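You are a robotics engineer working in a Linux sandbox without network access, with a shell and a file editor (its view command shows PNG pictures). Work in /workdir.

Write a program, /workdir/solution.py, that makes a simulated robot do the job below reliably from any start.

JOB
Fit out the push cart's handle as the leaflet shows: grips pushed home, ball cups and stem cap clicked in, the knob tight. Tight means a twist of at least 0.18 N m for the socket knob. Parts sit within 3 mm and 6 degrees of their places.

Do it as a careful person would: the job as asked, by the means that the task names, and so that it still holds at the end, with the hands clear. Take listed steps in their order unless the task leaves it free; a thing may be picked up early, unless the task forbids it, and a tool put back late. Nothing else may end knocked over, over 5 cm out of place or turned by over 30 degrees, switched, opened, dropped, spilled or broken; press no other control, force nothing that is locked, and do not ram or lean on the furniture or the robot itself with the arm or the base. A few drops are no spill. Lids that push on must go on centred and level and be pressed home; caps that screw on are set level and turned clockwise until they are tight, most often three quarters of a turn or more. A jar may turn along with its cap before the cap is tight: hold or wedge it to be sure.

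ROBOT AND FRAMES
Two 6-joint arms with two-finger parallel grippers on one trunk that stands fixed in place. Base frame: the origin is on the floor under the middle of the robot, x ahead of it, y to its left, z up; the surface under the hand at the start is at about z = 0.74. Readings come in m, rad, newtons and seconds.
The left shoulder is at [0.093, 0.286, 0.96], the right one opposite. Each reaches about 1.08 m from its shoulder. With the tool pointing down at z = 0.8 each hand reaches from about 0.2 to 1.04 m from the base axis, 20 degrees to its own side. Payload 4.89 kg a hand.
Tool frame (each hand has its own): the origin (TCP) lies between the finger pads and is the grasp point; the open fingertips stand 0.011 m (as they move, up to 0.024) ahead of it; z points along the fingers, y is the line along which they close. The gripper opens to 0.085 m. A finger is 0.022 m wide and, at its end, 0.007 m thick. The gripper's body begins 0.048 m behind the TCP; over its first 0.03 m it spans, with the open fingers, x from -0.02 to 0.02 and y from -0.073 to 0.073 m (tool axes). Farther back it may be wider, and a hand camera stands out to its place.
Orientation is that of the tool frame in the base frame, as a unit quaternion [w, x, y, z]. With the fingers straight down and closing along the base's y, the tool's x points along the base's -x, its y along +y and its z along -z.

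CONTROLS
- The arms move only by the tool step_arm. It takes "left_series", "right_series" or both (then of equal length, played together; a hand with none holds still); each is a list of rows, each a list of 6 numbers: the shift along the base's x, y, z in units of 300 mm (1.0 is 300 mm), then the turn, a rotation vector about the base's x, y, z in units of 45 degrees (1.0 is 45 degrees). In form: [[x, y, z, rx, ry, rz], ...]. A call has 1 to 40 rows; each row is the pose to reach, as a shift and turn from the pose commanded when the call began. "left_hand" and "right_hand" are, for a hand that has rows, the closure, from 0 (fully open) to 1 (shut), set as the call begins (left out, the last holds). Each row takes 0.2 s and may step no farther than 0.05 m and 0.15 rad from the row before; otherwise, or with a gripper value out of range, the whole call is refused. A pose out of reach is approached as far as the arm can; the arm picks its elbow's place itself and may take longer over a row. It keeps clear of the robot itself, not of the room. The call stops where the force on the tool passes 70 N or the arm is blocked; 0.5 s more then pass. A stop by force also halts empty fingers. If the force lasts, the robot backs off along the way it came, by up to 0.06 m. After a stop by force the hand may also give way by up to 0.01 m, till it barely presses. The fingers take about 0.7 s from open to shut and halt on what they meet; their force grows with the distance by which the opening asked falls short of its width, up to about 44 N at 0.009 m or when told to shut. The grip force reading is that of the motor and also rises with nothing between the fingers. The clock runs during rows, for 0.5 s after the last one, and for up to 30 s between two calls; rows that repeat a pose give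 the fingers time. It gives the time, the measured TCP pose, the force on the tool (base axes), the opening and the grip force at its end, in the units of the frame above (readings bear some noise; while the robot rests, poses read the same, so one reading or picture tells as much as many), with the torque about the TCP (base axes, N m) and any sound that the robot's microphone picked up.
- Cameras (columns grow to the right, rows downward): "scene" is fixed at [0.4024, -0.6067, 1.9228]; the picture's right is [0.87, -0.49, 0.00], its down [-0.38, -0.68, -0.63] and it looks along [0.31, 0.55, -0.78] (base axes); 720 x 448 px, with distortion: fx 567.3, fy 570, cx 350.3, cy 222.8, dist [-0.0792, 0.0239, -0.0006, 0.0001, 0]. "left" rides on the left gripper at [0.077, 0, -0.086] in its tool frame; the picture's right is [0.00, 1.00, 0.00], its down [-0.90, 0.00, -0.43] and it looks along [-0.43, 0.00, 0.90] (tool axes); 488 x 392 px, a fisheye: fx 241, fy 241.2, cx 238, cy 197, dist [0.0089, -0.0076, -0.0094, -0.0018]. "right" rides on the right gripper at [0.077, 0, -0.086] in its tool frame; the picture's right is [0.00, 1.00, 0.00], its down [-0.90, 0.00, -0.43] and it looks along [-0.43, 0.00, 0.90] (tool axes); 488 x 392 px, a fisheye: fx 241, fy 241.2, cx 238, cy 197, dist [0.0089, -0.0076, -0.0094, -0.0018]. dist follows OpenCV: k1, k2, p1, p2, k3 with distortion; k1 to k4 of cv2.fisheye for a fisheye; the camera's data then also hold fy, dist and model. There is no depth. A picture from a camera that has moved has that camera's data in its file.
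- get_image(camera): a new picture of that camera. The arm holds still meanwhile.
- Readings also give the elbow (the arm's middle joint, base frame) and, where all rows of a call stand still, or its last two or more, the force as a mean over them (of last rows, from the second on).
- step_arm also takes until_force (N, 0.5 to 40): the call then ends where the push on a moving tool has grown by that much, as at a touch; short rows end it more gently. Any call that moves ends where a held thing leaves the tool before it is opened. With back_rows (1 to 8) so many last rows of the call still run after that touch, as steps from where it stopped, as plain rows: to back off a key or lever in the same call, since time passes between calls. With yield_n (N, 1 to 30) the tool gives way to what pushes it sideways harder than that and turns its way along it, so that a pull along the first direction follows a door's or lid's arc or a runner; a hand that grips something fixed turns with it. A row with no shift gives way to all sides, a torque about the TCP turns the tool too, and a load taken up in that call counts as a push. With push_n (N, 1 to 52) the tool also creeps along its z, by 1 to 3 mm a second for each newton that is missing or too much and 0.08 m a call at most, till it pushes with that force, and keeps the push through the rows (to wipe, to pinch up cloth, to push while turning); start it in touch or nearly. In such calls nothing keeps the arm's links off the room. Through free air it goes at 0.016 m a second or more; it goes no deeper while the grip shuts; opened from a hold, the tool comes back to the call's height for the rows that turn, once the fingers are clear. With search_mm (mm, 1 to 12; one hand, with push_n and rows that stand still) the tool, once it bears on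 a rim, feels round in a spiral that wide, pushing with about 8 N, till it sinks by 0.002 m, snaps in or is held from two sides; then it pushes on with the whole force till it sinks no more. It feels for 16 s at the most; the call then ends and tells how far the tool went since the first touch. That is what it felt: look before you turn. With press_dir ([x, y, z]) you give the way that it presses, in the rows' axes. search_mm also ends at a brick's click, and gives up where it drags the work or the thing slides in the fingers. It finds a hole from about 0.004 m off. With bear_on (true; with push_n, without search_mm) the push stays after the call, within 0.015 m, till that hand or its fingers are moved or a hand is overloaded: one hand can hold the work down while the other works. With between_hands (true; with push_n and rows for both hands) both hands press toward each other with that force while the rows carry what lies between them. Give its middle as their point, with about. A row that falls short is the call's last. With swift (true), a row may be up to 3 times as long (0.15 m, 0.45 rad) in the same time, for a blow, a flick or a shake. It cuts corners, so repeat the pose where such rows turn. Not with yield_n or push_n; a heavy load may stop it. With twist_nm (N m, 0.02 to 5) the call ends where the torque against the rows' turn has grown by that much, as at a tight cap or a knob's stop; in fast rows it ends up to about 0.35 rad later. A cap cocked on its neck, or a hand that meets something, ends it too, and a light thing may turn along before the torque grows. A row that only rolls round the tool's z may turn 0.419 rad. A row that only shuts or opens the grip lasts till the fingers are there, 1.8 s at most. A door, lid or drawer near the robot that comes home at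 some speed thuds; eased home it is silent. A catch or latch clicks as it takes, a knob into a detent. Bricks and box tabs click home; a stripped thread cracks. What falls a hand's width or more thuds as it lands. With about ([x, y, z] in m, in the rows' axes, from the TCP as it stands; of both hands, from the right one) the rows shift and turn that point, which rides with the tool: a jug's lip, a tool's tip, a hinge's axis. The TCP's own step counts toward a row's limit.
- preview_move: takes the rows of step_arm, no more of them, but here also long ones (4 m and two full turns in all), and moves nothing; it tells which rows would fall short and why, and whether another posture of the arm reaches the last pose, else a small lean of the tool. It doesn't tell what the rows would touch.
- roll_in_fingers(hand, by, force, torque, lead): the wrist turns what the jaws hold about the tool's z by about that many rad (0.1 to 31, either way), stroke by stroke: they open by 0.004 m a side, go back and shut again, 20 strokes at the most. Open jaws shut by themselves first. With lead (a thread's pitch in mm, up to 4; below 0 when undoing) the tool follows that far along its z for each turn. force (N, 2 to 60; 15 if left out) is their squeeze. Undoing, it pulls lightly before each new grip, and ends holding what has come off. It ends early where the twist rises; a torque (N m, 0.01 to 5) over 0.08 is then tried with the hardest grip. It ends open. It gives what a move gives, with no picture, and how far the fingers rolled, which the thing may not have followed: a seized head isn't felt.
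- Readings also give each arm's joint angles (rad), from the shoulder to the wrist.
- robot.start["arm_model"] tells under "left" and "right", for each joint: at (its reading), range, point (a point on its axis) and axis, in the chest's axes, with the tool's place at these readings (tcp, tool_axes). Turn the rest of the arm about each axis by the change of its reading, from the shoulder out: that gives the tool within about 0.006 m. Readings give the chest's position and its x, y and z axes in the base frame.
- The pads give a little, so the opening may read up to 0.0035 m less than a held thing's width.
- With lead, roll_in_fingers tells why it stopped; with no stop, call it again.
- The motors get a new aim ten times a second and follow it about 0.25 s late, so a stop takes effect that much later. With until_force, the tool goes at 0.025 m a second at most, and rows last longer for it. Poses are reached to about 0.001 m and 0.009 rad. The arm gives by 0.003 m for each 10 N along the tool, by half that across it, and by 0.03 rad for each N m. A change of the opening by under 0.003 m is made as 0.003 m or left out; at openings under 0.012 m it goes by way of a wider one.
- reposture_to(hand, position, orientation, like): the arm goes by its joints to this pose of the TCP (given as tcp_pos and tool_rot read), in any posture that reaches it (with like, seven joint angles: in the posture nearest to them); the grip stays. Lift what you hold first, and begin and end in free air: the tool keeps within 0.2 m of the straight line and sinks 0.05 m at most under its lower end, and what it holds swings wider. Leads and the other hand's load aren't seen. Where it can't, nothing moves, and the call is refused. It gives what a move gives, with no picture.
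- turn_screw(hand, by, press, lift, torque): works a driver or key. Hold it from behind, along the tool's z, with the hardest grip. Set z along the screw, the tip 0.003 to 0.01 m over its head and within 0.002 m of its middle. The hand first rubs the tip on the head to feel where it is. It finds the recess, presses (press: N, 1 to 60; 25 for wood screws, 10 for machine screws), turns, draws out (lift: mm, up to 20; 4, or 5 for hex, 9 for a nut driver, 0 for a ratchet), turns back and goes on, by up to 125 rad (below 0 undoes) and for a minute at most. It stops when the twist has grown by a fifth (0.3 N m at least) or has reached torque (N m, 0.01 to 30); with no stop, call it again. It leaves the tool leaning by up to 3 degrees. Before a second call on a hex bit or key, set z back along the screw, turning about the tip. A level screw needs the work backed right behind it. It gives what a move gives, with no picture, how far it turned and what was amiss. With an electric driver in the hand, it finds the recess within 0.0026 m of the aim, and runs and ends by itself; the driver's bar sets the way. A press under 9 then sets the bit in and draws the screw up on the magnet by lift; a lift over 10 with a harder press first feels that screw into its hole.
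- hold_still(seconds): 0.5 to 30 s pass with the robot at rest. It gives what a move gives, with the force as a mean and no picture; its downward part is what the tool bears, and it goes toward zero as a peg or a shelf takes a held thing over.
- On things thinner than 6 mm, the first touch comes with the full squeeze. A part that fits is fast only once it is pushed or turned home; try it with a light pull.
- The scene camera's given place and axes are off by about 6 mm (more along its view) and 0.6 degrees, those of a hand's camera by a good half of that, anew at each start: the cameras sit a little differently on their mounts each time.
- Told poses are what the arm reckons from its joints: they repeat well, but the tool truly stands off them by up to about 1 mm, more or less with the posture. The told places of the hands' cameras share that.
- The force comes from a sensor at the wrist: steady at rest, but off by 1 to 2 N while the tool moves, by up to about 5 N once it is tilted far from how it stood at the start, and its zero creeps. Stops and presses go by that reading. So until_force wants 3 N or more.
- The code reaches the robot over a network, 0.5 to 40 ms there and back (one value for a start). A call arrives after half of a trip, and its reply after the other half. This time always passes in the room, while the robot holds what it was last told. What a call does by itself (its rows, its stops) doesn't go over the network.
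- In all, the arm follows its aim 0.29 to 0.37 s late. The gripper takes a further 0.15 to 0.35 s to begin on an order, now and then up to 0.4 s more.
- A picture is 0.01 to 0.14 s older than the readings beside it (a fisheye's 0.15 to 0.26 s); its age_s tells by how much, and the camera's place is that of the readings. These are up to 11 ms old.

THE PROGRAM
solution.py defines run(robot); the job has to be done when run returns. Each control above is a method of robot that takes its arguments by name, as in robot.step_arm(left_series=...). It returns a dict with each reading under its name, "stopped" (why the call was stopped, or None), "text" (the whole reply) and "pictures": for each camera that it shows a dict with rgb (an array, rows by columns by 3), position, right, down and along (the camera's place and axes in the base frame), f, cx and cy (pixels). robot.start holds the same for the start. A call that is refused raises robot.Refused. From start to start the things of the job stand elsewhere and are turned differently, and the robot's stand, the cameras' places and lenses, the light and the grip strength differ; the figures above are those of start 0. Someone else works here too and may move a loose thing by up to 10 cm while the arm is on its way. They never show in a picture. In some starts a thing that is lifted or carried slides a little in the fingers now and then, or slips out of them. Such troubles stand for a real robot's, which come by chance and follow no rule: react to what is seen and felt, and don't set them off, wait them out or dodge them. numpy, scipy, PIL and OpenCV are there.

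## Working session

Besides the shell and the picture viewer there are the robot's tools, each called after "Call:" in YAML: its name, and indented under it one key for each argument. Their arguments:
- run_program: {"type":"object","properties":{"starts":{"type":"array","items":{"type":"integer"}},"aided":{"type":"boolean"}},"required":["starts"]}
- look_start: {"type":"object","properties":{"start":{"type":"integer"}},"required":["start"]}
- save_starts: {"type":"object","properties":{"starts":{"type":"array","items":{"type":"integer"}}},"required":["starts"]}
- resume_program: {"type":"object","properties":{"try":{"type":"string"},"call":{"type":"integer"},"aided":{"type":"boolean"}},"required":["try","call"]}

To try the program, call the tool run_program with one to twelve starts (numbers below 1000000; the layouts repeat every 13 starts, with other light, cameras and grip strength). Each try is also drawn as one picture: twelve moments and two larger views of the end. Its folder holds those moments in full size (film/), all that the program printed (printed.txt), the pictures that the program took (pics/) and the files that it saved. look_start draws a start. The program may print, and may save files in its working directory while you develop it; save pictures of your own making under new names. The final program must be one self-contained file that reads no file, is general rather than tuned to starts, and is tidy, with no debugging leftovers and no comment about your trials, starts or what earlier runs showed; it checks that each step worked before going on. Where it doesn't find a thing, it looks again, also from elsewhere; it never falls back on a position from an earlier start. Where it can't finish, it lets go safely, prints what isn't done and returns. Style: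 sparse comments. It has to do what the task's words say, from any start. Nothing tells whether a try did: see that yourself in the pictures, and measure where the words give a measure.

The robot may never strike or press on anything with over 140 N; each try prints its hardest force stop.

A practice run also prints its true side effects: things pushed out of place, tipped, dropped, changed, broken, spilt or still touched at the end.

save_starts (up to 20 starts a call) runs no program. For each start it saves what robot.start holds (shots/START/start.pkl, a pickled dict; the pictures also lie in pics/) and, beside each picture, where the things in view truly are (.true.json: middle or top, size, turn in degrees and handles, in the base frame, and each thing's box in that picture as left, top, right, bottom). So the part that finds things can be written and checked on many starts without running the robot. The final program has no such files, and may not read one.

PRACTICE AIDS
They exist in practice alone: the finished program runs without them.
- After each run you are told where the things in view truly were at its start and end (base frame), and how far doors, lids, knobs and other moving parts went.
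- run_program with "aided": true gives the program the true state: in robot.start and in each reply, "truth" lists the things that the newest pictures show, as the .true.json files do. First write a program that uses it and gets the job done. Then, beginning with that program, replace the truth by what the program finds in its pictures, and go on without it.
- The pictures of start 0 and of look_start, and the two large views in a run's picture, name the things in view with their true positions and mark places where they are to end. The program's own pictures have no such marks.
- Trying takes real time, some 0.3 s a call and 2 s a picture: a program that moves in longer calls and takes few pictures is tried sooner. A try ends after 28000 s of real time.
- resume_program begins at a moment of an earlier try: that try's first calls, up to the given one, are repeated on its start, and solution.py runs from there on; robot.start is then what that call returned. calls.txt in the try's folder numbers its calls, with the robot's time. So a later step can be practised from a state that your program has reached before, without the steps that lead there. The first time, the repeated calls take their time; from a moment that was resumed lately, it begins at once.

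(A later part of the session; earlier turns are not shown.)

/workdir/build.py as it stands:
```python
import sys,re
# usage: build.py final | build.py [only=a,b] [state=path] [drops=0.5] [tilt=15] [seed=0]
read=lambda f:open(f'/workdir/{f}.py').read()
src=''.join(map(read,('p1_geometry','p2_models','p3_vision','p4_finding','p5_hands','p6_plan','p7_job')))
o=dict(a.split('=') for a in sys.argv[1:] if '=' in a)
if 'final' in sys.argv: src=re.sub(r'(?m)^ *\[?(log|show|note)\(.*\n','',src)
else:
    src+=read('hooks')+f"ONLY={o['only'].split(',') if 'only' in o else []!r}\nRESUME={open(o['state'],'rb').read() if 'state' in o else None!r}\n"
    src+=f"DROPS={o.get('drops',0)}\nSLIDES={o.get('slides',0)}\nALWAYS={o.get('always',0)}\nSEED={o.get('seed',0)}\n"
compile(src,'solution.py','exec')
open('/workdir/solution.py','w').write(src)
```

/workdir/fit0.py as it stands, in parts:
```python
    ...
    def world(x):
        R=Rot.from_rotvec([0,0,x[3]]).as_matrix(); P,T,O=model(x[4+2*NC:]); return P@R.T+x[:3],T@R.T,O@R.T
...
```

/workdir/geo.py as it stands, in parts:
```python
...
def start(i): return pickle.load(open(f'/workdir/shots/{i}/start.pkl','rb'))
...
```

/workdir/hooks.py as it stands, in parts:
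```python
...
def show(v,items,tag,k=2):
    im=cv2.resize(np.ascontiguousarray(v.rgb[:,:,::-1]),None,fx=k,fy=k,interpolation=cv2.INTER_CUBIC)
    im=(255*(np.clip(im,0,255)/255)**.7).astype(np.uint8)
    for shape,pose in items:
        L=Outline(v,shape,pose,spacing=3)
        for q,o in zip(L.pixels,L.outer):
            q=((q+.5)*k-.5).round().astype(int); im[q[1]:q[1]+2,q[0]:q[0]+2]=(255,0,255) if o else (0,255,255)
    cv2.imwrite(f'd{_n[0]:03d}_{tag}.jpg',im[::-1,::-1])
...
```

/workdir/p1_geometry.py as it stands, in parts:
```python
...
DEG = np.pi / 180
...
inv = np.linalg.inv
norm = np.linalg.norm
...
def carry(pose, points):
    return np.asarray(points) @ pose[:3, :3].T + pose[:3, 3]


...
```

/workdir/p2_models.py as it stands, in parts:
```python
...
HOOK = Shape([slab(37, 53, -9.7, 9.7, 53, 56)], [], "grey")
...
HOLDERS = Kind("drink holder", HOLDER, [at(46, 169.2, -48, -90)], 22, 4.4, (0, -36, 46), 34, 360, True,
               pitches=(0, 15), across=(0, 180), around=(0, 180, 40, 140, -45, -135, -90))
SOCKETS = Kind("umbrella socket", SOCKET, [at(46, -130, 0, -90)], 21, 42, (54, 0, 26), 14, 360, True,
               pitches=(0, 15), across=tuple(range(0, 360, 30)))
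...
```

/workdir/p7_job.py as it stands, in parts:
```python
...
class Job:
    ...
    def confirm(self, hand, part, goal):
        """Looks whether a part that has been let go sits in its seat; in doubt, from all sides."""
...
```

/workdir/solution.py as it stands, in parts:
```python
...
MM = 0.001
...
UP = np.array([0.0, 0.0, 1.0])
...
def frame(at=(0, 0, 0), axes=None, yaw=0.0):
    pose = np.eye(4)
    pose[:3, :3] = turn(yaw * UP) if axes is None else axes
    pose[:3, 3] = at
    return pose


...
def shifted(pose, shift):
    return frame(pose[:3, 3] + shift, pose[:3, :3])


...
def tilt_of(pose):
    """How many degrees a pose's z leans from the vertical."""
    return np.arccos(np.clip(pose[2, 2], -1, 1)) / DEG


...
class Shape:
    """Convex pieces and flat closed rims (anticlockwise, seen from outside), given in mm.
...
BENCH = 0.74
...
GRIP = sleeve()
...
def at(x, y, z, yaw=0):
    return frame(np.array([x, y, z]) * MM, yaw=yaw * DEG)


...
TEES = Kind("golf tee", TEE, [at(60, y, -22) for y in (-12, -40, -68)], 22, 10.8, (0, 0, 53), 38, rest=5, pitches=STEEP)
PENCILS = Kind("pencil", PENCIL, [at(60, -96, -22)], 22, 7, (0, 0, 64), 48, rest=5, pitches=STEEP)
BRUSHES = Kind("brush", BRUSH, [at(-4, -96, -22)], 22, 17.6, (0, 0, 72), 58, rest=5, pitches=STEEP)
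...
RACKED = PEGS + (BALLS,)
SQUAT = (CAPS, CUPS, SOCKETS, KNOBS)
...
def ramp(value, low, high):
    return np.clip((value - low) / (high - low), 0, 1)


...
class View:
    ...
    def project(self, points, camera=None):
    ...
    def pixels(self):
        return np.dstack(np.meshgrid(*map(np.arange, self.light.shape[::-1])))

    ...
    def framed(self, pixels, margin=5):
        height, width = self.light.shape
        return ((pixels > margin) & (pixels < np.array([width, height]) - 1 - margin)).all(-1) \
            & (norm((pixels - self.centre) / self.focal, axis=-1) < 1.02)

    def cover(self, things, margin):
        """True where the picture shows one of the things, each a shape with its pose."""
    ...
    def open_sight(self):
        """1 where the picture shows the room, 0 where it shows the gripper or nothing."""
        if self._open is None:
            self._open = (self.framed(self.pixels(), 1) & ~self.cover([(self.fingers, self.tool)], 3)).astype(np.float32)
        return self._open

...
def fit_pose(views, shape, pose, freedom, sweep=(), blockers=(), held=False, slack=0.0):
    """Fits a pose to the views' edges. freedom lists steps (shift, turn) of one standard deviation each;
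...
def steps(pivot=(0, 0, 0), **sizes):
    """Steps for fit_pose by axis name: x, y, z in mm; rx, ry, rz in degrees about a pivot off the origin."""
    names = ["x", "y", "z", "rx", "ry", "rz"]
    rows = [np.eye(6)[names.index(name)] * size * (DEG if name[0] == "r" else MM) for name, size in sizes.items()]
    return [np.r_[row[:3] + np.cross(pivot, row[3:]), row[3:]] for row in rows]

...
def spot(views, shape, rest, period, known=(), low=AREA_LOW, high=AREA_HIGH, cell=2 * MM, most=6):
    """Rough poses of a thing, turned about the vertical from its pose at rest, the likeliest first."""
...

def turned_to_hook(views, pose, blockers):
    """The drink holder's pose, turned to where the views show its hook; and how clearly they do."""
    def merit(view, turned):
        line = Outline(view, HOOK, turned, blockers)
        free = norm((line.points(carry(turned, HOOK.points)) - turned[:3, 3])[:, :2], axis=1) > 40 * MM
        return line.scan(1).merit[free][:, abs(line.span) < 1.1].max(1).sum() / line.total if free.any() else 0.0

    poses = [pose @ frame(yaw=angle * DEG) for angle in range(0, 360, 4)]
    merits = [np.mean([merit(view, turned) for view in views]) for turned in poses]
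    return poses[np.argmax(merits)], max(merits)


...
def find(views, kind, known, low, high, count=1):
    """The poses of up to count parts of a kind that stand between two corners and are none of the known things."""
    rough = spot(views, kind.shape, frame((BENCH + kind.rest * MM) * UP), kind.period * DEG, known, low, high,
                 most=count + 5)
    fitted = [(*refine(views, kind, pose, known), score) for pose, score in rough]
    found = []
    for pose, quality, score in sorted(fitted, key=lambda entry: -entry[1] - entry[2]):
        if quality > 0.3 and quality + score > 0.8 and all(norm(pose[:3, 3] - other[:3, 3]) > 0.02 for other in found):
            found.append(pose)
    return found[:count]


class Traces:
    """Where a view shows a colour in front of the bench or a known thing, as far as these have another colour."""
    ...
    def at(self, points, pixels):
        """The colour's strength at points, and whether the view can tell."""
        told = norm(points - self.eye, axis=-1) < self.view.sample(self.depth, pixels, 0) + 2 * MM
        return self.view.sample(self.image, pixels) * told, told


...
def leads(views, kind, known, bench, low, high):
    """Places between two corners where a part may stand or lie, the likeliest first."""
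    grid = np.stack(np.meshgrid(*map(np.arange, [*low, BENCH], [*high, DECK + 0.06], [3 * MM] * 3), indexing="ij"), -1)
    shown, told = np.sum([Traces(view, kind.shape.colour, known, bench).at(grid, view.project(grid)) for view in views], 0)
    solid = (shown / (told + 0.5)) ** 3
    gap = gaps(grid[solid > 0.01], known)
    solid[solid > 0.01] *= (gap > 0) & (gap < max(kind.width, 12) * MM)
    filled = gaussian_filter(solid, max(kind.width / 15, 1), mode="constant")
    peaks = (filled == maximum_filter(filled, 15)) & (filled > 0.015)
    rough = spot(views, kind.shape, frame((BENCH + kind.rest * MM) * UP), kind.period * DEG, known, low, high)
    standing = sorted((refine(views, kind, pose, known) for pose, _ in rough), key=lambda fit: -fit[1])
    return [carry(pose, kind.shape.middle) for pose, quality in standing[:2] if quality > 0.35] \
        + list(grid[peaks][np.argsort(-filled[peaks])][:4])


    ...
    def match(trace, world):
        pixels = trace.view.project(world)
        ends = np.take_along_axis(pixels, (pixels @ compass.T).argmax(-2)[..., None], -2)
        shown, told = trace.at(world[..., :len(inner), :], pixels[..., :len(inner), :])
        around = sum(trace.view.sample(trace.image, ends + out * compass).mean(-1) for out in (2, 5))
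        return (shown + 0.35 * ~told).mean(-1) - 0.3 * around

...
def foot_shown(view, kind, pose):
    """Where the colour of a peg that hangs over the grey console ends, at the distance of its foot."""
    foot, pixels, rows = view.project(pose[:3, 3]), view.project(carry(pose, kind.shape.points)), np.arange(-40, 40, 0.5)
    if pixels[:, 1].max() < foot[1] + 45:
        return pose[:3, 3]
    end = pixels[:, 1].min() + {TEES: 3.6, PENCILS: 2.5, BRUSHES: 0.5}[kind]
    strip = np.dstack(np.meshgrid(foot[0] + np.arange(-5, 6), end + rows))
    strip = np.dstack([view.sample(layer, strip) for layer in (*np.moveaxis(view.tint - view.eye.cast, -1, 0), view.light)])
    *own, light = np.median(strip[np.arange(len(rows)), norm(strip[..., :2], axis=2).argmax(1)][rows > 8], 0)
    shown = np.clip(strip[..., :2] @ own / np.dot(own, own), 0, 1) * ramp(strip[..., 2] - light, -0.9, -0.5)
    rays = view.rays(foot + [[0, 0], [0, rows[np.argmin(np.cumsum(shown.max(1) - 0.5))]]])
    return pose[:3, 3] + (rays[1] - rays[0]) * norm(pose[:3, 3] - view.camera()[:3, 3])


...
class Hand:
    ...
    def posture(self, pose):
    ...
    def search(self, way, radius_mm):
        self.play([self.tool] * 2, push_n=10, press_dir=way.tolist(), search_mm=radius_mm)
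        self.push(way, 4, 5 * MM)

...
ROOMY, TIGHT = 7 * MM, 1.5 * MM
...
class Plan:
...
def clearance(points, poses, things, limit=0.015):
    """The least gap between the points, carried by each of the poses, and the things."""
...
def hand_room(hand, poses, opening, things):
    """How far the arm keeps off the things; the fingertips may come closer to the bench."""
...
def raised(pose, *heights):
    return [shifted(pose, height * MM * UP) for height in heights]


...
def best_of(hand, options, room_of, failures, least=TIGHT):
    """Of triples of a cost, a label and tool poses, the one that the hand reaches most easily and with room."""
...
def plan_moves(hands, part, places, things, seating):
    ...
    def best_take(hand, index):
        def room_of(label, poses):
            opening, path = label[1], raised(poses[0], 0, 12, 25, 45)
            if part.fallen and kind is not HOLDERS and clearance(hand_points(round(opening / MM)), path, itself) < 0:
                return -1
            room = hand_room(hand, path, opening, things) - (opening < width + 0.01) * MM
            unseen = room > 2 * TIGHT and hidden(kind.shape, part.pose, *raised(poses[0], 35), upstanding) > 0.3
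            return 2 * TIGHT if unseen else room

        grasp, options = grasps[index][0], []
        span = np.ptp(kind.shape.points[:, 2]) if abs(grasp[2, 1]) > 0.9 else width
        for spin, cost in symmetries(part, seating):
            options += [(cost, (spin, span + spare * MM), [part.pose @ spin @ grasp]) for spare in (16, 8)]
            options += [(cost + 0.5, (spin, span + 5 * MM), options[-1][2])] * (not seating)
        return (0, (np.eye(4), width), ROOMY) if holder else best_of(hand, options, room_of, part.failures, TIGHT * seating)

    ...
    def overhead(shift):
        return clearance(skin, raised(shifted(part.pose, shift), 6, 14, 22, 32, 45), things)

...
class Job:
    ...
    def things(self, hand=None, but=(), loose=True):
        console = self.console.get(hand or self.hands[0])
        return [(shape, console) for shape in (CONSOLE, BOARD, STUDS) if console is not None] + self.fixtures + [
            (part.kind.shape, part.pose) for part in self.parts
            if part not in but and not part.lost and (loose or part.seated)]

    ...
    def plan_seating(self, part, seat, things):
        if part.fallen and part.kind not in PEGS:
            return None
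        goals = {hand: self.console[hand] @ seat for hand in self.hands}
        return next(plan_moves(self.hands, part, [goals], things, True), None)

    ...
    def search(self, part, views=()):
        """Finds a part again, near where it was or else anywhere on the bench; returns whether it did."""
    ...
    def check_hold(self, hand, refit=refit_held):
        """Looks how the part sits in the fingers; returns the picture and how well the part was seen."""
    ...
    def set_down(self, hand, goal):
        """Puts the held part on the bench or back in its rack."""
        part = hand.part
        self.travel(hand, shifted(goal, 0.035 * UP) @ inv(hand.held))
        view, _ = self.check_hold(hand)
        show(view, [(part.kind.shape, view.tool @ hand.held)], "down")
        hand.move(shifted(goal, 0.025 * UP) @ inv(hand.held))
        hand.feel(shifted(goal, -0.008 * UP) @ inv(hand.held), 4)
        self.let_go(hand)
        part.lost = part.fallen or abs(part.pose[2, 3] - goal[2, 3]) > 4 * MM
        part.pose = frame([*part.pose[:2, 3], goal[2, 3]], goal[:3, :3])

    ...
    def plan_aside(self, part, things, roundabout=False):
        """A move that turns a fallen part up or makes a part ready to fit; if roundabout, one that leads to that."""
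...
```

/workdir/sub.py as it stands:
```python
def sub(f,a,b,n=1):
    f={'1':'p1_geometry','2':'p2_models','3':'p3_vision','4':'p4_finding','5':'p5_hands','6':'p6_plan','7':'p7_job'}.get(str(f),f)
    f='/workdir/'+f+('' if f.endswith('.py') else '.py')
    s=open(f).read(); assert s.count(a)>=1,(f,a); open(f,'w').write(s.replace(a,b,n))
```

```bash
cd /workdir && cat t79.py && cat sub.py && cat g2.sh && cat g3.py | head -60
```

```text
__name__='x'
exec(open('t30.py').read())
def log(*a): pass
for d in sorted(sum((glob.glob(f'runs/{a}*') for a in sys.argv[1:]),[])):
    a=d[5:].replace('start',''); r=R(a)
    n=[int(l.split()[1]) for l in open(d+'/log.txt') if l.startswith('STATE') and 'holder' in l][0]
    job=job_of(a,n); part=[p for p in job.parts if p.kind is HOLDERS][0]
    plan=job.plan_seating(part,HOLDERS.seats[0],job.things(but=[part]))
    print(a,plan.hand.side,(carry(inv(plan.grasp),HOOK.middle)*1e3).round(),round(plan.room*1e3),round(plan.cost,2),'roll',[round(plan.hand.posture(T).roll,2) for T in (part.pose@plan.spin@plan.grasp,plan.goal@plan.grasp)])
def sub(f,a,b,n=1):
    f={'1':'p1_geometry','2':'p2_models','3':'p3_vision','4':'p4_finding','5':'p5_hands','6':'p6_plan','7':'p7_job'}.get(str(f),f)
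    f='/workdir/'+f+('' if f.endswith('.py') else '.py')
    s=open(f).read(); assert s.count(a)>=1,(f,a); open(f,'w').write(s.replace(a,b,n))
#!/bin/bash
# compact digest
for d in runs/$1_start${2:-*}; do echo "### $d $(grep -c . $d/log.txt) $(tail -1 $d/printed.txt | cut -c1-90)"; grep -E "TROUBLE|GAVE|aside|inspected|DROPPED|crack|Traceback|Error|drawing" $d/log.txt | grep -v "test drop" | python3 -c "
import sys,re
out=[]
for l in sys.stdin:
    l=l.strip(' >|\n'); l=re.sub(r'(\d\.\d\d\d)\d',r'\1',l).replace('0.','.').replace(', ',',')
    for a,b in (('===== ',''),('golf ',''),('umbrella ',''),('ball cup','cup'),('stem ',''),('foam ',''),('drink ',''),('TROUBLE the','!'),('DROPPED','\n D'),('there is no way to get at the','no way')): l=l.replace(a,b)
    m=re.match(r'inspected (\w+) \[.*?\] \d (None|\(\[.*?\],\d+\)) \(.TRUE.,(.*)\)',l)
    if m:
        g,t=eval(m[2]),eval(m[3]); ok=g and t and sum((a-b)**2 for a,b in zip(g[0],t[0]))<.004**2
        l='i:-' if not g else f'i:{g[0]}{g[1]}'.replace('0.','.').replace(' ','')+('' if ok else f' T{t}'.replace('0.','.').replace(', ',','))
    l=re.sub(r'^aside (\w+) (\w)\w+ (\S+) \[.*?\] ',r'aside \1 \2 \3 ',l); l=re.sub(r'(D \w+) \[.*',r'\1',l); l=re.sub('drawing out.*','draw',l)
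    out.append(l)
print('; '.join(out))"; done
# insertions that needed more than one attempt; tight twist; final tilts
import re,glob,sys
for d in sorted(sum([glob.glob(f'/workdir/runs/{r}_start*') for r in sys.argv[1:]],[])):
    out=[]; cur=None; tw=[]; tilts=[]
    for l in open(d+'/log.txt'):
        if '=====' in l:
            w=l.split('=====')[1].split(); cur=[w[1] if w[1] not in('left','right') else w[0],0,'']; out.append(cur)
        if 'FAKE' in l: cur[2]+='*'
        if '> first touch' in l: cur[1]+=1
        if '> foot' in l: cur[2]+='f'
        if '> twist' in l: tw.append(l.split()[2::2])
        m=re.search(r'> TRUE \[.*\] (\S+) (\S+)',l)
        if m and cur[0] not in('ball','grip') and float(m[2])>3: tilts.append(cur[0]+m[2])
    print(d[-2:],' '.join(f'{a}{c}x{b}' for a,b,c in out if b>1 or 'f' in c and '*' not in c),'| twist',tw[-2:],'|',*tilts)
```

```bash
cd /workdir && python3 - <<'E'
from sub import sub
sub(6,'''        hook_hidden = kind is HOLDERS and seating and carry(inv(grasp), HOOK.middle)[0] < -0.015
        yield grasp, cost + hook_hidden + 0.6 * abs(np.cos(across * DEG)) * (kind is SOCKETS)
''','''        if kind is HOLDERS and seating:
            hook = carry(inv(grasp), HOOK.middle)
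            cost += (hook[0] < -0.015) + 9 * norm(hook[:2])    # best in the camera's sight and near the jaws
        yield grasp, cost + 0.6 * abs(np.cos(across * DEG)) * (kind is SOCKETS)
''')
E
python3 build.py && time python3 t79.py 023
```

```text
023_59 left [34.  7.  4.] 15 1.0 roll [np.float64(0.61), np.float64(0.93)]
023_60 left [34.  7.  4.] 15 0.99 roll [np.float64(0.57), np.float64(0.93)]
023_61 left [34.  7.  4.] 15 1.02 roll [np.float64(0.69), np.float64(0.93)]
023_62 left [34.  7.  4.] 15 1.02 roll [np.float64(0.69), np.float64(0.93)]
023_63 left [34.  7.  4.] 15 1.09 roll [np.float64(0.97), np.float64(0.94)]
023_64 left [34.  7.  4.] 15 1.05 roll [np.float64(0.79), np.float64(0.93)]
023_65 left [34.  7.  4.] 15 1.08 roll [np.float64(0.92), np.float64(0.93)]
023_66 left [34.  7.  4.] 15 1.02 roll [np.float64(0.67), np.float64(0.93)]
023_67 left [34.  7.  4.] 15 1.05 roll [np.float64(0.8), np.float64(0.94)]
023_68 left [34.  7.  4.] 15 0.96 roll [np.float64(0.42), np.float64(0.94)]
023_69 left [34.  7.  4.] 15 1.01 roll [np.float64(0.63), np.float64(0.93)]
023_70 left [34.  7.  4.] 15 0.95 roll [np.float64(0.4), np.float64(0.93)]
real	0m2.198s
user	0m2.081s
sys	0m0.264s
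```

```bash
cd /workdir && python3 build.py final && awk 'length>120{print FILENAME":"FNR": "length": "$0}' solution.py | cut -c1-190; cat > unused.py <<'E'
import ast,sys,collections
src=open('solution.py').read(); t=ast.parse(src)
for f in ast.walk(t):
    if isinstance(f,(ast.FunctionDef,)):
        st=collections.Counter(); ld=collections.Counter()
        for n in ast.walk(f):
            if isinstance(n,ast.Name): (st if isinstance(n.ctx,ast.Store) else ld)[n.id]+=1
            if isinstance(n,ast.arg): st[n.arg]+=1
        u=[k for k in st if k not in ld and k not in('_','self')]
        if u: print(f.name,f.lineno,u)
names=collections.Counter()
for n in ast.walk(t):
    if isinstance(n,ast.Name) and isinstance(n.ctx,ast.Load): names[n.id]+=1
    if isinstance(n,ast.Attribute) and isinstance(n.ctx,ast.Load): names[n.attr]+=1
for n in ast.walk(t):
    if isinstance(n,(ast.FunctionDef,ast.ClassDef)) and not names[n.name] and not n.name.startswith('__'): print('unused def',n.name)
    if isinstance(n,ast.Attribute) and isinstance(n.ctx,ast.Store) and not names[n.attr]: print('unused attr',n.attr)
    if isinstance(n,ast.AnnAssign) and not names[n.target.id]: print('unused field',n.target.id)
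    if isinstance(n,(ast.Import,ast.ImportFrom)):
        for a in n.names:
            if not names[(a.asname or a.name)]: print('unused import',a.name)
for n in t.body:
    if isinstance(n,ast.Assign):
        for x in ast.walk(n.targets[0]):
            if isinstance(x,ast.Name) and not names[x.id]: print('unused global',x.id)
E
python3 unused.py
```

```text
solution.py:423: 121:             self._open = (self.framed(self.pixels(), 1) & ~self.cover([(self.fingers, self.tool)], 3)).astype(np.float32)
solution.py:470: 124:                 found = ramp(red - blue, 0.8, 1.1) * ramp(red + 0.35 * blue, 0.0, 0.12) * ramp(red + 1.1 * blue, 0.0, -0.15)
solution.py:590: 121:         extent = np.array([max(np.percentile(abs(rate[:, k]), 90) for rate in rates) for k in range(len(width))]) * width
solution.py:712: 130:         alike = np.array([shape.colour in (colour, "mixed") or (colour, shape.colour) == ("dark", "grey") for shape, _ in things])
solution.py:714: 131:         self.depth = np.kron(minimum_filter(depth, 3), np.ones((2, 2)))[:len(view.light), :view.light.shape[1]] * view.open_sight()
solution.py:731: 123:     shown, told = np.sum([Traces(view, kind.shape.colour, known, bench).at(grid, view.project(grid)) for view in views], 0)
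solution.py:760: 125:     leans = [(0, 0), (180, 0)] + ([(90, roll) for roll in range(0, 360, 90)] if kind.keyed else [(45, 0), (90, 0), (135, 0)])
solution.py:761: 126:     axes = Rotation.from_euler("ZYZ", [(yaw, *lean) for yaw in range(0, 360, 30) for lean in leans], degrees=True).as_matrix()
solution.py:769: 122:         scores = np.mean([match(trace, world) for trace in traces], 0) - 30 * np.maximum(BENCH - world[..., 2].min(-1), 0)
solution.py:773: 130:         if all(axes[k][:, axis] @ other[:3, axis] < 0.94 or kind.keyed and axes[k][:, 0] @ other[:3, 0] < 0.9 for other in found):
solution.py:809: 130:     rough = spot(views, shape, frame((BENCH + kind.rest * MM) * UP), kind.period * DEG, known, place[:2] - 0.04, place[:2] + 0.04)
solution.py:815: 138:             pose, support = fit_pose(views, shape, pose, steps(pose[:3, :3] @ shape.middle, x=1, y=1, **free), sweep, blockers, slack=1.0)
solution.py:833: 129:         return (*fit_pose([view], shape, start, steps(start[:3, :3] @ hold, **sizes, **rest), sweep, blockers, held=True), doubt)
solution.py:848: 121:     foot, pixels, rows = view.project(pose[:3, 3]), view.project(carry(pose, kind.shape.points)), np.arange(-40, 40, 0.5)
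solution.py:853: 124:     strip = np.dstack([view.sample(layer, strip) for layer in (*np.moveaxis(view.tint - view.eye.cast, -1, 0), view.light)])
solution.py:866: 127:         return fit_pose([view], kind.shape, start, steps(start[:3, :3] @ kind.hold * MM, **sizes), (4, 3), blockers, held=True)
solution.py:908: 127:     return [(Shape([np.vstack([foot + [z / 2, 0, z] for z in heights] + [foot + [300, 0, 0]])], [], colour), frame(BENCH * UP))
solution.py:1019: 124:         joints = wrist + np.array([0 * link, -0.1 * link] + [self.sign * out * side - 0.1 * link for out in (0.067, 0.134)])
solution.py:1238: 121:         tool = shifted(tool, (floor + abs(axes[2, 1]) * (kind.width + 20) / 2 * MM - carry(tool, edge)[:, 2].min()) * UP)
solution.py:1266: 123:             tool = shifted(tool, max((kind.tip - lower) * MM - carry(inv(pose) @ tool, tips)[:, 2].min(), 0) * pose[:3, 2])
solution.py:1269: 142:             yield grasp, (pitch / 50) ** 2 + ((180 - tilt_of(grasp) - rest) / 50) ** 2 + rest / 20 + abs(lower) / (8 if kind in SQUAT else 60)
solution.py:1358: 124:         return (0, (np.eye(4), width), ROOMY) if holder else best_of(hand, options, room_of, part.failures, TIGHT * seating)
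solution.py:1412: 126:             if all(map(hand.reaches, raised(tool, 0, 60))) and hand_room(hand, raised(tool, 0, 12, 25, 40), 0, things) > TIGHT
solution.py:1416: 122:         track = [shifted(tool, share * shift) for share in np.linspace(0.1, 1, 10)] + raised(shifted(tool, shift), 20, 40)
solution.py:1444: 122:         if overhead(path[-1]) > 4 * MM and clearance(skin, [shifted(part.pose, gone) for gone in path], things) > needed \
solution.py:1478: 122:     return np.array([np.vstack([carry(pose, points), *(hand.posture(pose).joints[:, None] + housing)]) for pose in poses])
solution.py:1529: 128:     return sorted(((hand, pose) for _, hand, pose, _ in chosen), key=lambda pair: (pair[0].side, pair[0].posture(pair[1]).roll))
solution.py:1687: 122:         if not self.search(part, [view]) or norm(part.middle - before) > 5 * MM or part.kind not in RACKED or part.fallen:
solution.py:1776: 124:         grid = np.dstack(np.meshgrid(np.arange(low[0], 1.0, 0.015), np.arange(low[1], 0.56 - length, 0.015))).reshape(-1, 2)
solution.py:1792: 128:             if (moved.fallen and tilt_of(moved.pose) < tilt_of(part.pose) - 40 or self.plan_seating(moved, kind.seats[0], later)
solution.py:1807: 125:         """Draws a part that the fingers can't get round into the open, under their tips; returns whether there was a way."""
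solution.py:1884: 122:             pose, support = fit_pose([view], GRIP, goal, [np.r_[way * MM, 0, 0, 0]] + steps(x=0.4, z=0.3, rx=0.3, rz=0.3),
solution.py:1999: 121:         """Moves a part aside that earlier steps would leave too little room to pick up; returns whether none is left."""
set_down 1756 ['view']
push_home 1876 ['support']
unused def run
```

```bash
cd /workdir && cat hooks.py
```

```text
# ---- development hooks
import pickle, time, os, traceback
np.set_printoptions(precision=2,suppress=True,linewidth=170)
_n=[0]; _LOG=open('log.txt','w',buffering=1); _VIEWS=[]; _NOTES=[]
def _p(*a): print(*a,file=_LOG)
def log(*a): _p('   >',*[np.round(x,4).tolist() if isinstance(x,np.ndarray) and abs(x).max()<2 and x.size==3 else x for x in a])
_call=Rig.call
_KNOWN=('tcp_pos','tool_rot','ft_force','wrist_torque','gripper_width','finger_force','joint angles','elbow','chest','time_s','joints allow','mean force')
def _logged(self,name,**a):
    r=_call(self,name,**a); _n[0]+=1
    if name=='get_image':
        _p(_n[0],'look',a['camera'])
        _VIEWS.append(dict(r['pictures'][a['camera']],cam=a['camera'],tag=str(_n[0]),w=r[a['camera']+'_gripper_width'],truth=r.get('truth')))
        return r
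    h='left' if 'left_series' in a or a.get('hand')=='left' else 'right'
    o={k:(np.round(v,2).tolist() if not isinstance(v,str) else v) for k,v in a.items() if 'series' not in k and k!='press_dir'}
    _p(_n[0],h[0],len(a.get(h+'_series',[])),str(o or '').replace("'",""),'t',r['time_s'],r[h+'_tcp_pos'],'F',r[h+'_ft_force'],'M',r[h+'_wrist_torque'],'w',r[h+'_gripper_width'],r[h+'_finger_force'])
    for l in r['text'].split('\n'):
        if not any(x in l.split(':')[0] for x in _KNOWN): _p('   |',l.replace("the force on the tool changed by as much as was asked; the commanded pose now lies on the row's line, as far along as the tool got",'touch').replace('; the commanded pose is now the measured one','')[:200])
    return r
Rig.call=_logged
def _true(kind,at):
    c=[t for t in (_VIEWS[-1]['truth'] or []) if kind.name.split()[-1] in t['name']] if _VIEWS else []
    return min(c,key=lambda t:norm(np.array(t['centre'])-at)) if c else None
def note(what,hand,part=None):
    part=part or hand.part; k=part.kind
    _NOTES.append(dict(what=what,n=_n[0],kind=k.name,side=hand.side,tool=hand.tool,held=None if hand.held is None else hand.held.copy(),pose=part.pose.copy(),w=hand.width))
    if what=='aim':
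        m=carry(hand.tool@hand.held,k.shape.middle); t=_true(k,m)
        if t and norm(t['centre']-m)<.04: log('TRUE slide',np.round((np.array(t['centre'])-m)@hand.tool[:3,:3]*1e3),'tilt',t['tilt'],'pitch',round(np.degrees(np.arccos(-hand.tool[2,2]))))
    if what=='refound':
        t=_true(k,part.middle); log('refound',k.name,part.middle,round(np.degrees(np.arccos(np.clip(part.pose[2,2],-1,1)))),'TRUE',t and (t['centre'],t['tilt']))
    if what=='done' and _VIEWS[-1]['truth']:
        t=_true(k,carry(part.pose,k.shape.middle))
        if t: log('TRUE',t['centre'],t['yaw'],t['tilt'])
def keep(part,place,known,count):
    t=_true(part.kind,place); K={id(k.shape):k.name for k in STEPS}; K.update({id(CONSOLE):'CONSOLE',id(BOARD):'BOARD',id(STUDS):'STUDS'})
    _NOTES.append(dict(what='inspected',n=_n[0],kind=part.kind.name,place=place,views=[int(v['tag']) for v in _VIEWS[-count:]] if count else [],truth=t,
        known=[(K.get(id(s)) or [s.points[i]/MM for i in s.pieces],p.copy()) for s,p in known]))
    return 'TRUE',t and (t['centre'],t['tilt'])
def show(v,items,tag,k=2):
    im=cv2.resize(np.ascontiguousarray(v.rgb[:,:,::-1]),None,fx=k,fy=k,interpolation=cv2.INTER_CUBIC)
    im=(255*(np.clip(im,0,255)/255)**.7).astype(np.uint8)
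    for shape,pose in items:
        L=Outline(v,shape,pose,spacing=3)
        for q,o in zip(L.pixels,L.outer):
            q=((q+.5)*k-.5).round().astype(int); im[q[1]:q[1]+2,q[0]:q[0]+2]=(255,0,255) if o else (0,255,255)
    cv2.imwrite(f'd{_n[0]:03d}_{tag}.jpg',im[::-1,::-1])
def _dump(job):
    st=dict(parts=[(p.kind.name,p.pose,p.seated) for p in job.parts if not p.lost],fixtures=[([s.points[i]/MM for i in s.pieces],p) for s,p in job.fixtures],
        console=[job.console[h] for h in job.hands],eyes=[(h.eye.seat,h.eye.cast,h.bias,h.base) for h in job.hands],corner=job.corner,n=_n[0])
    pickle.dump(st,open(f'state{_n[0]:03d}.pkl','wb'))
    _save()
def _save():
    for v in _VIEWS: v['rgb']=np.asarray(v['rgb'],np.uint8)
    pickle.dump(_VIEWS,open('views.pkl','wb')); pickle.dump(_NOTES,open('notes.pkl','wb'))
def pitches(part,plan): return [round(np.degrees(np.arcsin(T[2,0]))) for T in (part.pose@plan.spin@plan.grasp,plan.goal@plan.grasp)]
def restore(Job,robot,st,job=None):
    job=job or Job(robot); K={k.name:k for k in STEPS}
    job.parts=[Part(K[p[0]],p[1],seated=p[2]) for p in st['parts']]; job.fixtures=[(Shape(a,[],'mixed' if a[0][:,2].max()>200 else None),p) for a,p in st['fixtures']]; job.corner=st['corner']
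    for h,c,e in zip(job.hands,st['console'],st['eyes']): job.console[h]=c; h.eye.seat,h.eye.cast,h.bias,h.base=e
    return job
_persist=Job.persist; _gave=[]; _withdraw=Job.withdraw
def _persisted(job,step,*a):
    if step.__name__=='survey' and RESUME is not None:
        st=pickle.loads(RESUME); _n[0]=st['n']; restore(Job,None,st,job); return
    if step.__name__=='free_hemmed':
        _dump(job); _p('STATE',_n[0],'survey')
        if any(p.seated for p in job.parts) or ONLY: return
    if a:
        kind,seat=a; g=job.console[job.hands[0]]@seat
        if ONLY and not any(kind.name.endswith(o) for o in ONLY): return
        if any(p.kind is kind and p.seated and norm(p.pose[:2,3]-g[:2,3])<.012 for p in job.parts): return
        _dump(job); _p('STATE',_n[0],kind.name)
    try: _persist(job,step,*a)
    except DeadEnd as e:
        log('GAVE UP',e)
        _gave.append(str(e))
        if not DROPS or _gave.count(str(e))>2: raise
Job.persist=_persisted
def _withdrawn(job): _withdraw(job); _dump(job); _p('END',_n[0])
Job.withdraw=_withdrawn
_seat=Job.seat; _dropped=set(); _rng=[None]
def _seat_or_drop(job,part,plan):
    hand=plan.hand
    if DROPS and part not in _dropped and _rng[0].random()<DROPS:
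        _dropped.add(part); g=_rng[0]
        goal=shifted(plan.goal,way_out(part.kind,plan.goal)*(part.kind.entry+12)*MM)@inv(hand.held)
        L=low_route(hand,goal,job.things(hand,[part]),job.corner[0]); k=int(g.uniform(0,.85)*len(L))
        if k: hand.follow(L[:k])
        try: hand.play(L[k:k+5],(part.kind.width+(40 if part.kind is HOLDERS else 16))*MM)
        except Trouble: pass
        log('DROPPED',part.kind.name,carry(hand.tool@hand.held,part.kind.shape.middle),k,len(L))
        part.pose,part.lost,hand.part=hand.tool@hand.held,True,None
        hand.move(*raised(hand.tool,60))
        raise Trouble('test drop')
    _seat(job,part,plan)
Job.seat=_seat_or_drop
_take=Job.take; _slid=set()
def _take_slid(job,part,plan):
    g=_rng[0]; k=part.kind
    if part in _slid or part.fallen or g.random()>=SLIDES*(1 if k in PEGS else .5): return _take(job,part,plan)
    _slid.add(part)
    deep={TEES:9,PENCILS:9,BRUSHES:8,BALLS:0,CAPS:4,CUPS:4,LIDS:5,KNOBS:5,GRIPS:4}.get(k,7); wide={BALLS:3,CAPS:3,CUPS:3,KNOBS:4}.get(k,7)
    s=np.array([g.uniform(-wide,wide),0,g.uniform(0,deep)]); ry=g.uniform(-6,6)*(k in PEGS or k is TUBES)*(g.random()<.6)
    S=frame(s*MM,turn([0,ry*DEG,0])); nominal=plan.grasp; plan.grasp=nominal@inv(S)
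    log('FAKE',k.name,s.round(1).tolist(),round(ry,1))
    try: _take(job,part,plan)
    finally: plan.grasp=nominal
    plan.hand.held=inv(S)@plan.hand.held
Job.take=_take_slid
_confirm=Job.confirm
def _confirmed(job,hand,part,goal):
    _confirm(job,hand,part,goal)
    if ALWAYS:
        pose=job.inspect(part,carry(goal,part.kind.shape.middle),[goal])[0]; log('CHECK',part.kind.name,None if pose is None else (in_place(part.kind,pose,goal),between(goal,pose)*1e3))
Job.confirm=_confirmed
_run=run
def run(robot):
    if 'arm_model' not in robot.start: robot.start['arm_model']={s:{'point':[[.06,y,0]]} for s,y in (('left',.42),('right',-.42))}
    _rng[0]=np.random.default_rng(int(abs(robot.start['left_tcp_pos'][0]*1e4+robot.start['right_tcp_pos'][1]*1e4))+SEED)
    try: _run(robot)
    except Exception:
        _p(traceback.format_exc()); _save(); raise
```

```bash
cd /workdir && mkdir -p old/v023b && cp p[1-7]_*.py hooks.py old/v023b/ && python3 - <<'E'
from sub import sub
sub(3,'''            self._open = (self.framed(self.pixels(), 1) & ~self.cover([(self.fingers, self.tool)], 3)).astype(np.float32)
''','''            gripper = self.cover([(self.fingers, self.tool)], 3)
            self._open = (self.framed(self.pixels(), 1) & ~gripper).astype(np.float32)
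''')
sub(3,'''* ramp(red + 0.35 * blue, 0.0, 0.12) * ramp(red + 1.1 * blue, 0.0, -0.15)
''','''* ramp(red + 0.35 * blue, 0.0, 0.12) \\
                    * ramp(red + 1.1 * blue, 0.0, -0.15)
''')
sub(3,'''        extent = np.array([max(np.percentile(abs(rate[:, k]), 90) for rate in rates) for k in range(len(width))]) * width
''','''        extent = width * [max(np.percentile(abs(rate[:, k]), 90) for rate in rates) for k in range(len(width))]
''')
sub(4,'''        alike = np.array([shape.colour in (colour, "mixed") or (colour, shape.colour) == ("dark", "grey") for shape, _ in things])
''','''        alike = np.array([shape.colour in (colour, "mixed") or (colour, shape.colour) == ("dark", "grey")
                          for shape, _ in things])
''')
sub(4,'''        self.depth = np.kron(minimum_filter(depth, 3), np.ones((2, 2)))[:len(view.light), :view.light.shape[1]] * view.open_sight()
''','''        height, width = view.light.shape
        self.depth = np.kron(minimum_filter(depth, 3), np.ones((2, 2)))[:height, :width] * view.open_sight()
''')
sub(4,'''    shown, told = np.sum([Traces(view, kind.shape.colour, known, bench).at(grid, view.project(grid)) for view in views], 0)
''','''    shown, told = np.sum([Traces(view, kind.shape.colour, known, bench).at(grid, view.project(grid))
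                          for view in views], 0)
''')
sub(4,'''    leans = [(0, 0), (180, 0)] + ([(90, roll) for roll in range(0, 360, 90)] if kind.keyed else [(45, 0), (90, 0), (135, 0)])
    axes = Rotation.from_euler("ZYZ", [(yaw, *lean) for yaw in range(0, 360, 30) for lean in leans], degrees=True).as_matrix()
''','''    lying = [(90, roll) for roll in range(0, 360, 90)] if kind.keyed else [(45, 0), (90, 0), (135, 0)]
    attitudes = [(yaw, *lean) for yaw in range(0, 360, 30) for lean in [(0, 0), (180, 0)] + lying]
    axes = Rotation.from_euler("ZYZ", attitudes, degrees=True).as_matrix()
''')
sub(4,'''        scores = np.mean([match(trace, world) for trace in traces], 0) - 30 * np.maximum(BENCH - world[..., 2].min(-1), 0)
''','''        sunk = np.maximum(BENCH - world[..., 2].min(-1), 0)
        scores = np.mean([match(trace, world) for trace in traces], 0) - 30 * sunk
''')
sub(4,'''axes[k][:, 0] @ other[:3, 0] < 0.9 for other in found):
''','''axes[k][:, 0] @ other[:3, 0] < 0.9
               for other in found):
''')
sub(4,'''    rough = spot(views, shape, frame((BENCH + kind.rest * MM) * UP), kind.period * DEG, known, place[:2] - 0.04, place[:2] + 0.04)
''','''    rough = spot_standing(views, kind, known, place[:2] - 0.04, place[:2] + 0.04)
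''')
sub(4,'''    rough = spot(views, kind.shape, frame((BENCH + kind.rest * MM) * UP), kind.period * DEG, known, low, high,
                 most=count + 5)
''','''    rough = spot_standing(views, kind, known, low, high, count + 5)
''')
sub(4,'''    rough = spot(views, kind.shape, frame((BENCH + kind.rest * MM) * UP), kind.period * DEG, known, low, high)
''','''    rough = spot_standing(views, kind, known, low, high)
''')
sub(4,'''def turned_to_hook(''','''def spot_standing(views, kind, known, low, high, most=6):
    rest = frame((BENCH + kind.rest * MM) * UP)
    return spot(views, kind.shape, rest, kind.period * DEG, known, low, high, most=most)


def turned_to_hook(''')
sub(4,'''            pose, support = fit_pose(views, shape, pose, steps(pose[:3, :3] @ shape.middle, x=1, y=1, **free), sweep, blockers, slack=1.0)
''','''            freedom = steps(pose[:3, :3] @ shape.middle, x=1, y=1, **free)
            pose, support = fit_pose(views, shape, pose, freedom, sweep, blockers, slack=1.0)
''')
sub(4,'''        return (*fit_pose([view], shape, start, steps(start[:3, :3] @ hold, **sizes, **rest), sweep, blockers, held=True), doubt)
''','''        freedom = steps(start[:3, :3] @ hold, **sizes, **rest)
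        return (*fit_pose([view], shape, start, freedom, sweep, blockers, held=True), doubt)
''')
sub(4,'''    foot, pixels, rows = view.project(pose[:3, 3]), view.project(carry(pose, kind.shape.points)), np.arange(-40, 40, 0.5)
''','''    foot, pixels = view.project(pose[:3, 3]), view.project(carry(pose, kind.shape.points))
''')
sub(4,'''    end = pixels[:, 1].min() + {TEES: 3.6, PENCILS: 2.5, BRUSHES: 0.5}[kind]
''','''    end, rows = pixels[:, 1].min() + {TEES: 3.6, PENCILS: 2.5, BRUSHES: 0.5}[kind], np.arange(-40, 40, 0.5)
    layers = (*np.moveaxis(view.tint - view.eye.cast, -1, 0), view.light)
''')
sub(4,'''for layer in (*np.moveaxis(view.tint - view.eye.cast, -1, 0), view.light)])''','''for layer in layers])''')
sub(4,'''        return fit_pose([view], kind.shape, start, steps(start[:3, :3] @ kind.hold * MM, **sizes), (4, 3), blockers, held=True)
''','''        freedom = steps(start[:3, :3] @ kind.hold * MM, **sizes)
        return fit_pose([view], kind.shape, start, freedom, (4, 3), blockers, held=True)
''')
sub(4,'''    return [(Shape([np.vstack([foot + [z / 2, 0, z] for z in heights] + [foot + [300, 0, 0]])], [], colour), frame(BENCH * UP))
            for foot in feet for heights, colour in (((0, 14), "white"), ((14, 300), "mixed"))]
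''','''    wedges = [Shape([np.vstack([foot + [z / 2, 0, z] for z in heights] + [foot + [300, 0, 0]])], [], colour)
              for foot in feet for heights, colour in (((0, 14), "white"), ((14, 300), "mixed"))]
    return [(wedge, frame(BENCH * UP)) for wedge in wedges]
''')
sub(5,'''        joints = wrist + np.array([0 * link, -0.1 * link] + [self.sign * out * side - 0.1 * link for out in (0.067, 0.134)])
''','''        joints = wrist + np.array([0 * link] + [self.sign * out * side - 0.1 * link for out in (0, 0.067, 0.134)])
''')
sub(6,'''        tool = shifted(tool, (floor + abs(axes[2, 1]) * (kind.width + 20) / 2 * MM - carry(tool, edge)[:, 2].min()) * UP)
''','''        dip = abs(axes[2, 1]) * (kind.width + 20) / 2 * MM
        tool = shifted(tool, (floor + dip - carry(tool, edge)[:, 2].min()) * UP)
''')
sub(6,'''            tool = shifted(tool, max((kind.tip - lower) * MM - carry(inv(pose) @ tool, tips)[:, 2].min(), 0) * pose[:3, 2])
''','''            too_deep = (kind.tip - lower) * MM - carry(inv(pose) @ tool, tips)[:, 2].min()
            tool = shifted(tool, max(too_deep, 0) * pose[:3, 2])
''')
sub(6,'''            yield grasp, (pitch / 50) ** 2 + ((180 - tilt_of(grasp) - rest) / 50) ** 2 + rest / 20 + abs(lower) / (8 if kind in SQUAT else 60)
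''','''            slants = (pitch / 50) ** 2 + ((180 - tilt_of(grasp) - rest) / 50) ** 2
            yield grasp, slants + rest / 20 + abs(lower) / (8 if kind in SQUAT else 60)
''')
sub(6,'''        grasp, options = grasps[index][0], []
''','''        if holder:
            return 0, (np.eye(4), width), ROOMY
        grasp, options = grasps[index][0], []
''')
sub(6,'''        return (0, (np.eye(4), width), ROOMY) if holder else best_of(hand, options, room_of, part.failures, TIGHT * seating)
''','''        return best_of(hand, options, room_of, part.failures, TIGHT * seating)
''')
sub(6,'''            if all(map(hand.reaches, raised(tool, 0, 60))) and hand_room(hand, raised(tool, 0, 12, 25, 40), 0, things) > TIGHT
''','''            if all(map(hand.reaches, raised(tool, 0, 60)))
            and hand_room(hand, raised(tool, 0, 12, 25, 40), 0, things) > TIGHT
''')
sub(6,'''        track = [shifted(tool, share * shift) for share in np.linspace(0.1, 1, 10)] + raised(shifted(tool, shift), 20, 40)
''','''        track = [shifted(tool, share * shift) for share in np.linspace(0.1, 1, 10)]
        track += raised(track[-1], 20, 40)
''')
sub(6,'''        if overhead(path[-1]) > 4 * MM and clearance(skin, [shifted(part.pose, gone) for gone in path], things) > needed \\
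''','''        if overhead(path[-1]) > 4 * MM \\
                and clearance(skin, [shifted(part.pose, gone) for gone in path], things) > needed \\
''')
sub(6,'''    return np.array([np.vstack([carry(pose, points), *(hand.posture(pose).joints[:, None] + housing)]) for pose in poses])
''','''    return np.array([np.vstack([carry(pose, points), *(hand.posture(pose).joints[:, None] + housing)])
                     for pose in poses])
''')
sub(6,'''    return sorted(((hand, pose) for _, hand, pose, _ in chosen), key=lambda pair: (pair[0].side, pair[0].posture(pair[1]).roll))
''','''    return sorted(((hand, pose) for _, hand, pose, _ in chosen),
                  key=lambda pair: (pair[0].side, pair[0].posture(pair[1]).roll))
''')
sub(7,'''        if not self.search(part, [view]) or norm(part.middle - before) > 5 * MM or part.kind not in RACKED or part.fallen:
''','''        unmoved = self.search(part, [view]) and norm(part.middle - before) <= 5 * MM
        if not unmoved or part.kind not in RACKED or part.fallen:
''')
sub(7,'''        grid = np.dstack(np.meshgrid(np.arange(low[0], 1.0, 0.015), np.arange(low[1], 0.56 - length, 0.015))).reshape(-1, 2)
''','''        grid = np.dstack(np.meshgrid(*map(np.arange, low, (1.0, 0.56 - length), (0.015, 0.015)))).reshape(-1, 2)
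''')
sub(7,'''            if (moved.fallen and tilt_of(moved.pose) < tilt_of(part.pose) - 40 or self.plan_seating(moved, kind.seats[0], later)
                    or roundabout and self.plan_aside(moved, things)):
''','''            if (moved.fallen and tilt_of(moved.pose) < tilt_of(part.pose) - 40
                    or self.plan_seating(moved, kind.seats[0], later) or roundabout and self.plan_aside(moved, things)):
''')
sub(7,'''"""Draws a part that the fingers can't get round into the open, under their tips; returns whether there was a way."""''','''"""Draws a hemmed-in part into the open under the fingertips; returns whether there was a way to."""''')
sub(7,'''            pose, support = fit_pose([view], GRIP, goal, [np.r_[way * MM, 0, 0, 0]] + steps(x=0.4, z=0.3, rx=0.3, rz=0.3),
                                     (40, 2), self.things(hand, [part]))
''','''            freedom = [np.r_[way * MM, 0, 0, 0]] + steps(x=0.4, z=0.3, rx=0.3, rz=0.3)
            pose, support = fit_pose([view], GRIP, goal, freedom, (40, 2), self.things(hand, [part]))
''')
sub(7,'''"""Moves a part aside that earlier steps would leave too little room to pick up; returns whether none is left."""''','''"""Moves a part aside that earlier steps would hem in; returns whether none is left."""''')
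sub(7,'''        view, _ = self.check_hold(hand)
        show(view, [(part.kind.shape, view.tool @ hand.held)], "down")
''','''        self.check_hold(hand)
''')
E
python3 build.py final && awk 'length>120{print FILENAME":"FNR": "length": "$0}' solution.py | cut -c1-190; python3 unused.py; grep -h "> gap" runs/02[123]_*/log.txt | awk '{print $4}' | sort | uniq -c; grep -h "> gap" runs/02[123]_*/log.txt | awk '{print $3}' | sort -n | uniq -c | tr '\n' ';'
```

```text
push_home 1904 ['support']
unused def run
      2 0.78
      1 0.79
      2 0.8
      2 0.81
      5 0.82
      3 0.84
      5 0.85
      4 0.86
      4 0.87
      3 0.88
      1 0.89
      3 0.9
      2 0.91
      4 0.92
      3 0.93
      1 0.94
      4 0.96
      1 0.97
      5 0.98
     10 0.99
      8 1.0
      1 -3.4;      1 -2.8;      1 -2.7;      2 -1.5;      1 -0.9;      1 -0.8;      1 -0.7;      1 -0.6;      4 -0.5;      3 -0.4;      6 -0.3;      7 -0.2;      3 -0.1;      1 -0.0;      3 0.0;      3 0.1;      3 0.2;      3 0.3;      1 0.9;      1 1.1;      1 1.2;      1 1.3;      4 1.4;      4 1.5;      3 1.6;      4 1.7;      5 1.8;      2 1.9;      1 2.8;      1 3.1;
```

```bash
cd /workdir && python3 - <<'E'
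from sub import sub
sub(7,'''            if gap < (4 if before - gap < 0.7 * MM else 2.2) * MM:
                return
''','''            if support < 0.5:
                self.confirm(hand, part, goal)
                return
            if gap < (4 if before - gap < 0.7 * MM else 2.2) * MM:
                return
''')
E
grep -B12 -A25 "> gap \(2.8\|3.1\)" runs/02[123]_*/log.txt | grep -E "gap|pushed" | cut -c1-100; grep -B2 -A2 "> gap -\(2.8\|3.4\|2.7\)" runs/02[123]_*/log.txt | cut -c1-160; cat t30.py | head -40
```

```text
runs/022_start47/log.txt-   > pushed 0.8
runs/022_start47/log.txt:   > gap 2.8 0.78
runs/022_start47/log.txt-   > pushed 0.75
runs/022_start47/log.txt:   > gap 3.1 0.93
runs/022_start53/log.txt-78 r 6  t 176.9 [0.7538, -0.0353, 0.8477] F [-0.6, -0.4, -0.5] M [0.06, -0.1, -0.02] w 0.0398 0.2
runs/022_start53/log.txt-79 look right
runs/022_start53/log.txt:   > gap -2.8 0.9
runs/022_start53/log.txt-   > TRUE [0.753, -0.016, 0.791] 90.0 2
runs/022_start53/log.txt-STATE 79 stem cap
--
runs/023_start68/log.txt-75 r 6  t 181.1 [0.7548, -0.0408, 0.8529] F [-0.4, 0.0, 0.8] M [0.01, -0.05, -0.02] w 0.0389 0.0
runs/023_start68/log.txt-76 look right
runs/023_start68/log.txt:   > gap -2.7 0.86
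runs/023_start68/log.txt-   > TRUE [0.753, -0.016, 0.791] -90.0 4
runs/023_start68/log.txt-STATE 76 stem cap
--
runs/023_start69/log.txt-70 r 6  t 172.0 [0.754, -0.036, 0.8494] F [0.1, 0.2, 0.7] M [-0.03, 0.01, -0.01] w 0.0389 0.1
runs/023_start69/log.txt-71 look right
runs/023_start69/log.txt:   > gap -3.4 0.91
runs/023_start69/log.txt-   > TRUE [0.753, -0.016, 0.791] -90.0 3
runs/023_start69/log.txt-STATE 71 stem cap
# offline dry run of the planning logic: parts are teleported
exec(open('dev.py').read())
import types,glob
H=open('hooks.py').read(); exec(H[H.index('def pitches'):H.index('_persist=')])
start=pickle.load(open('shots/0/start.pkl','rb'))
def job_of(a,n=0): return restore(Job,types.SimpleNamespace(start=start),R(a).state(n))
def log(*a):
    if a[0]!='=====' or a[3]<4: print('   >',*a,flush=True)
def fake(job):
    def take(part,plan): plan.hand.cur=part; job.last=plan
    def set_down(hand,goal): hand.cur.pose=goal
    def seat(part,plan):
        part.pose=plan.goal; part.seated=True
        if part.kind is KNOBS:
            th=job.things(but=[part]); g=stroke_start(plan.hand,plan.goal,plan.grasp,th)
            print('      stroke room',min(round(1e3*hand_room(plan.hand,[g@frame(yaw=-a*DEG)@plan.grasp],.0396,th),1) for a in range(0,73,12)))
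    job.take,job.set_down,job.seat=take,set_down,seat
    return job
def dry(job,tag):
    t=time.time(); print('##',tag,len(job.parts))
    try:
        job.persist(job.free_hemmed)
        for kind in STEPS:
            for s in kind.seats: job.persist(job.advance,kind,s)
    except DeadEnd as e: print('   DEAD END',e)
    print('   time',round(time.time()-t),'unseated',[p.kind.name for p in job.parts if not p.seated],flush=True)
if __name__=='__main__':
  for a in sys.argv[1:]: dry(fake(job_of(a)),a)
```

```bash
cd /workdir && python3 build.py drops=0.06 slides=0.3 && time timeout 500 python3 t30.py 023_59 023_64 2>&1 | tail -20
```

```text
## 023_59 19
   > ===== aside drink holder left 15.0 [0.6581 0.47   0.7402] [0, 0] 0
   > ===== aside umbrella tube right 15.0 [ 0.773  -0.2553  0.7401] [0, 0] 0
      stroke room 1.3
   time 16 unseated []
## 023_64 19
   > ===== aside drink holder left 15.0 [0.853 0.38  0.74 ] [0, 0] 0
   > ===== aside foam grip left 6.1 [0.6517 0.032  0.7567] [0, 0] 0
      stroke room 1.3
   time 18 unseated []
real	0m34.134s
user	0m33.910s
sys	0m0.245s
```

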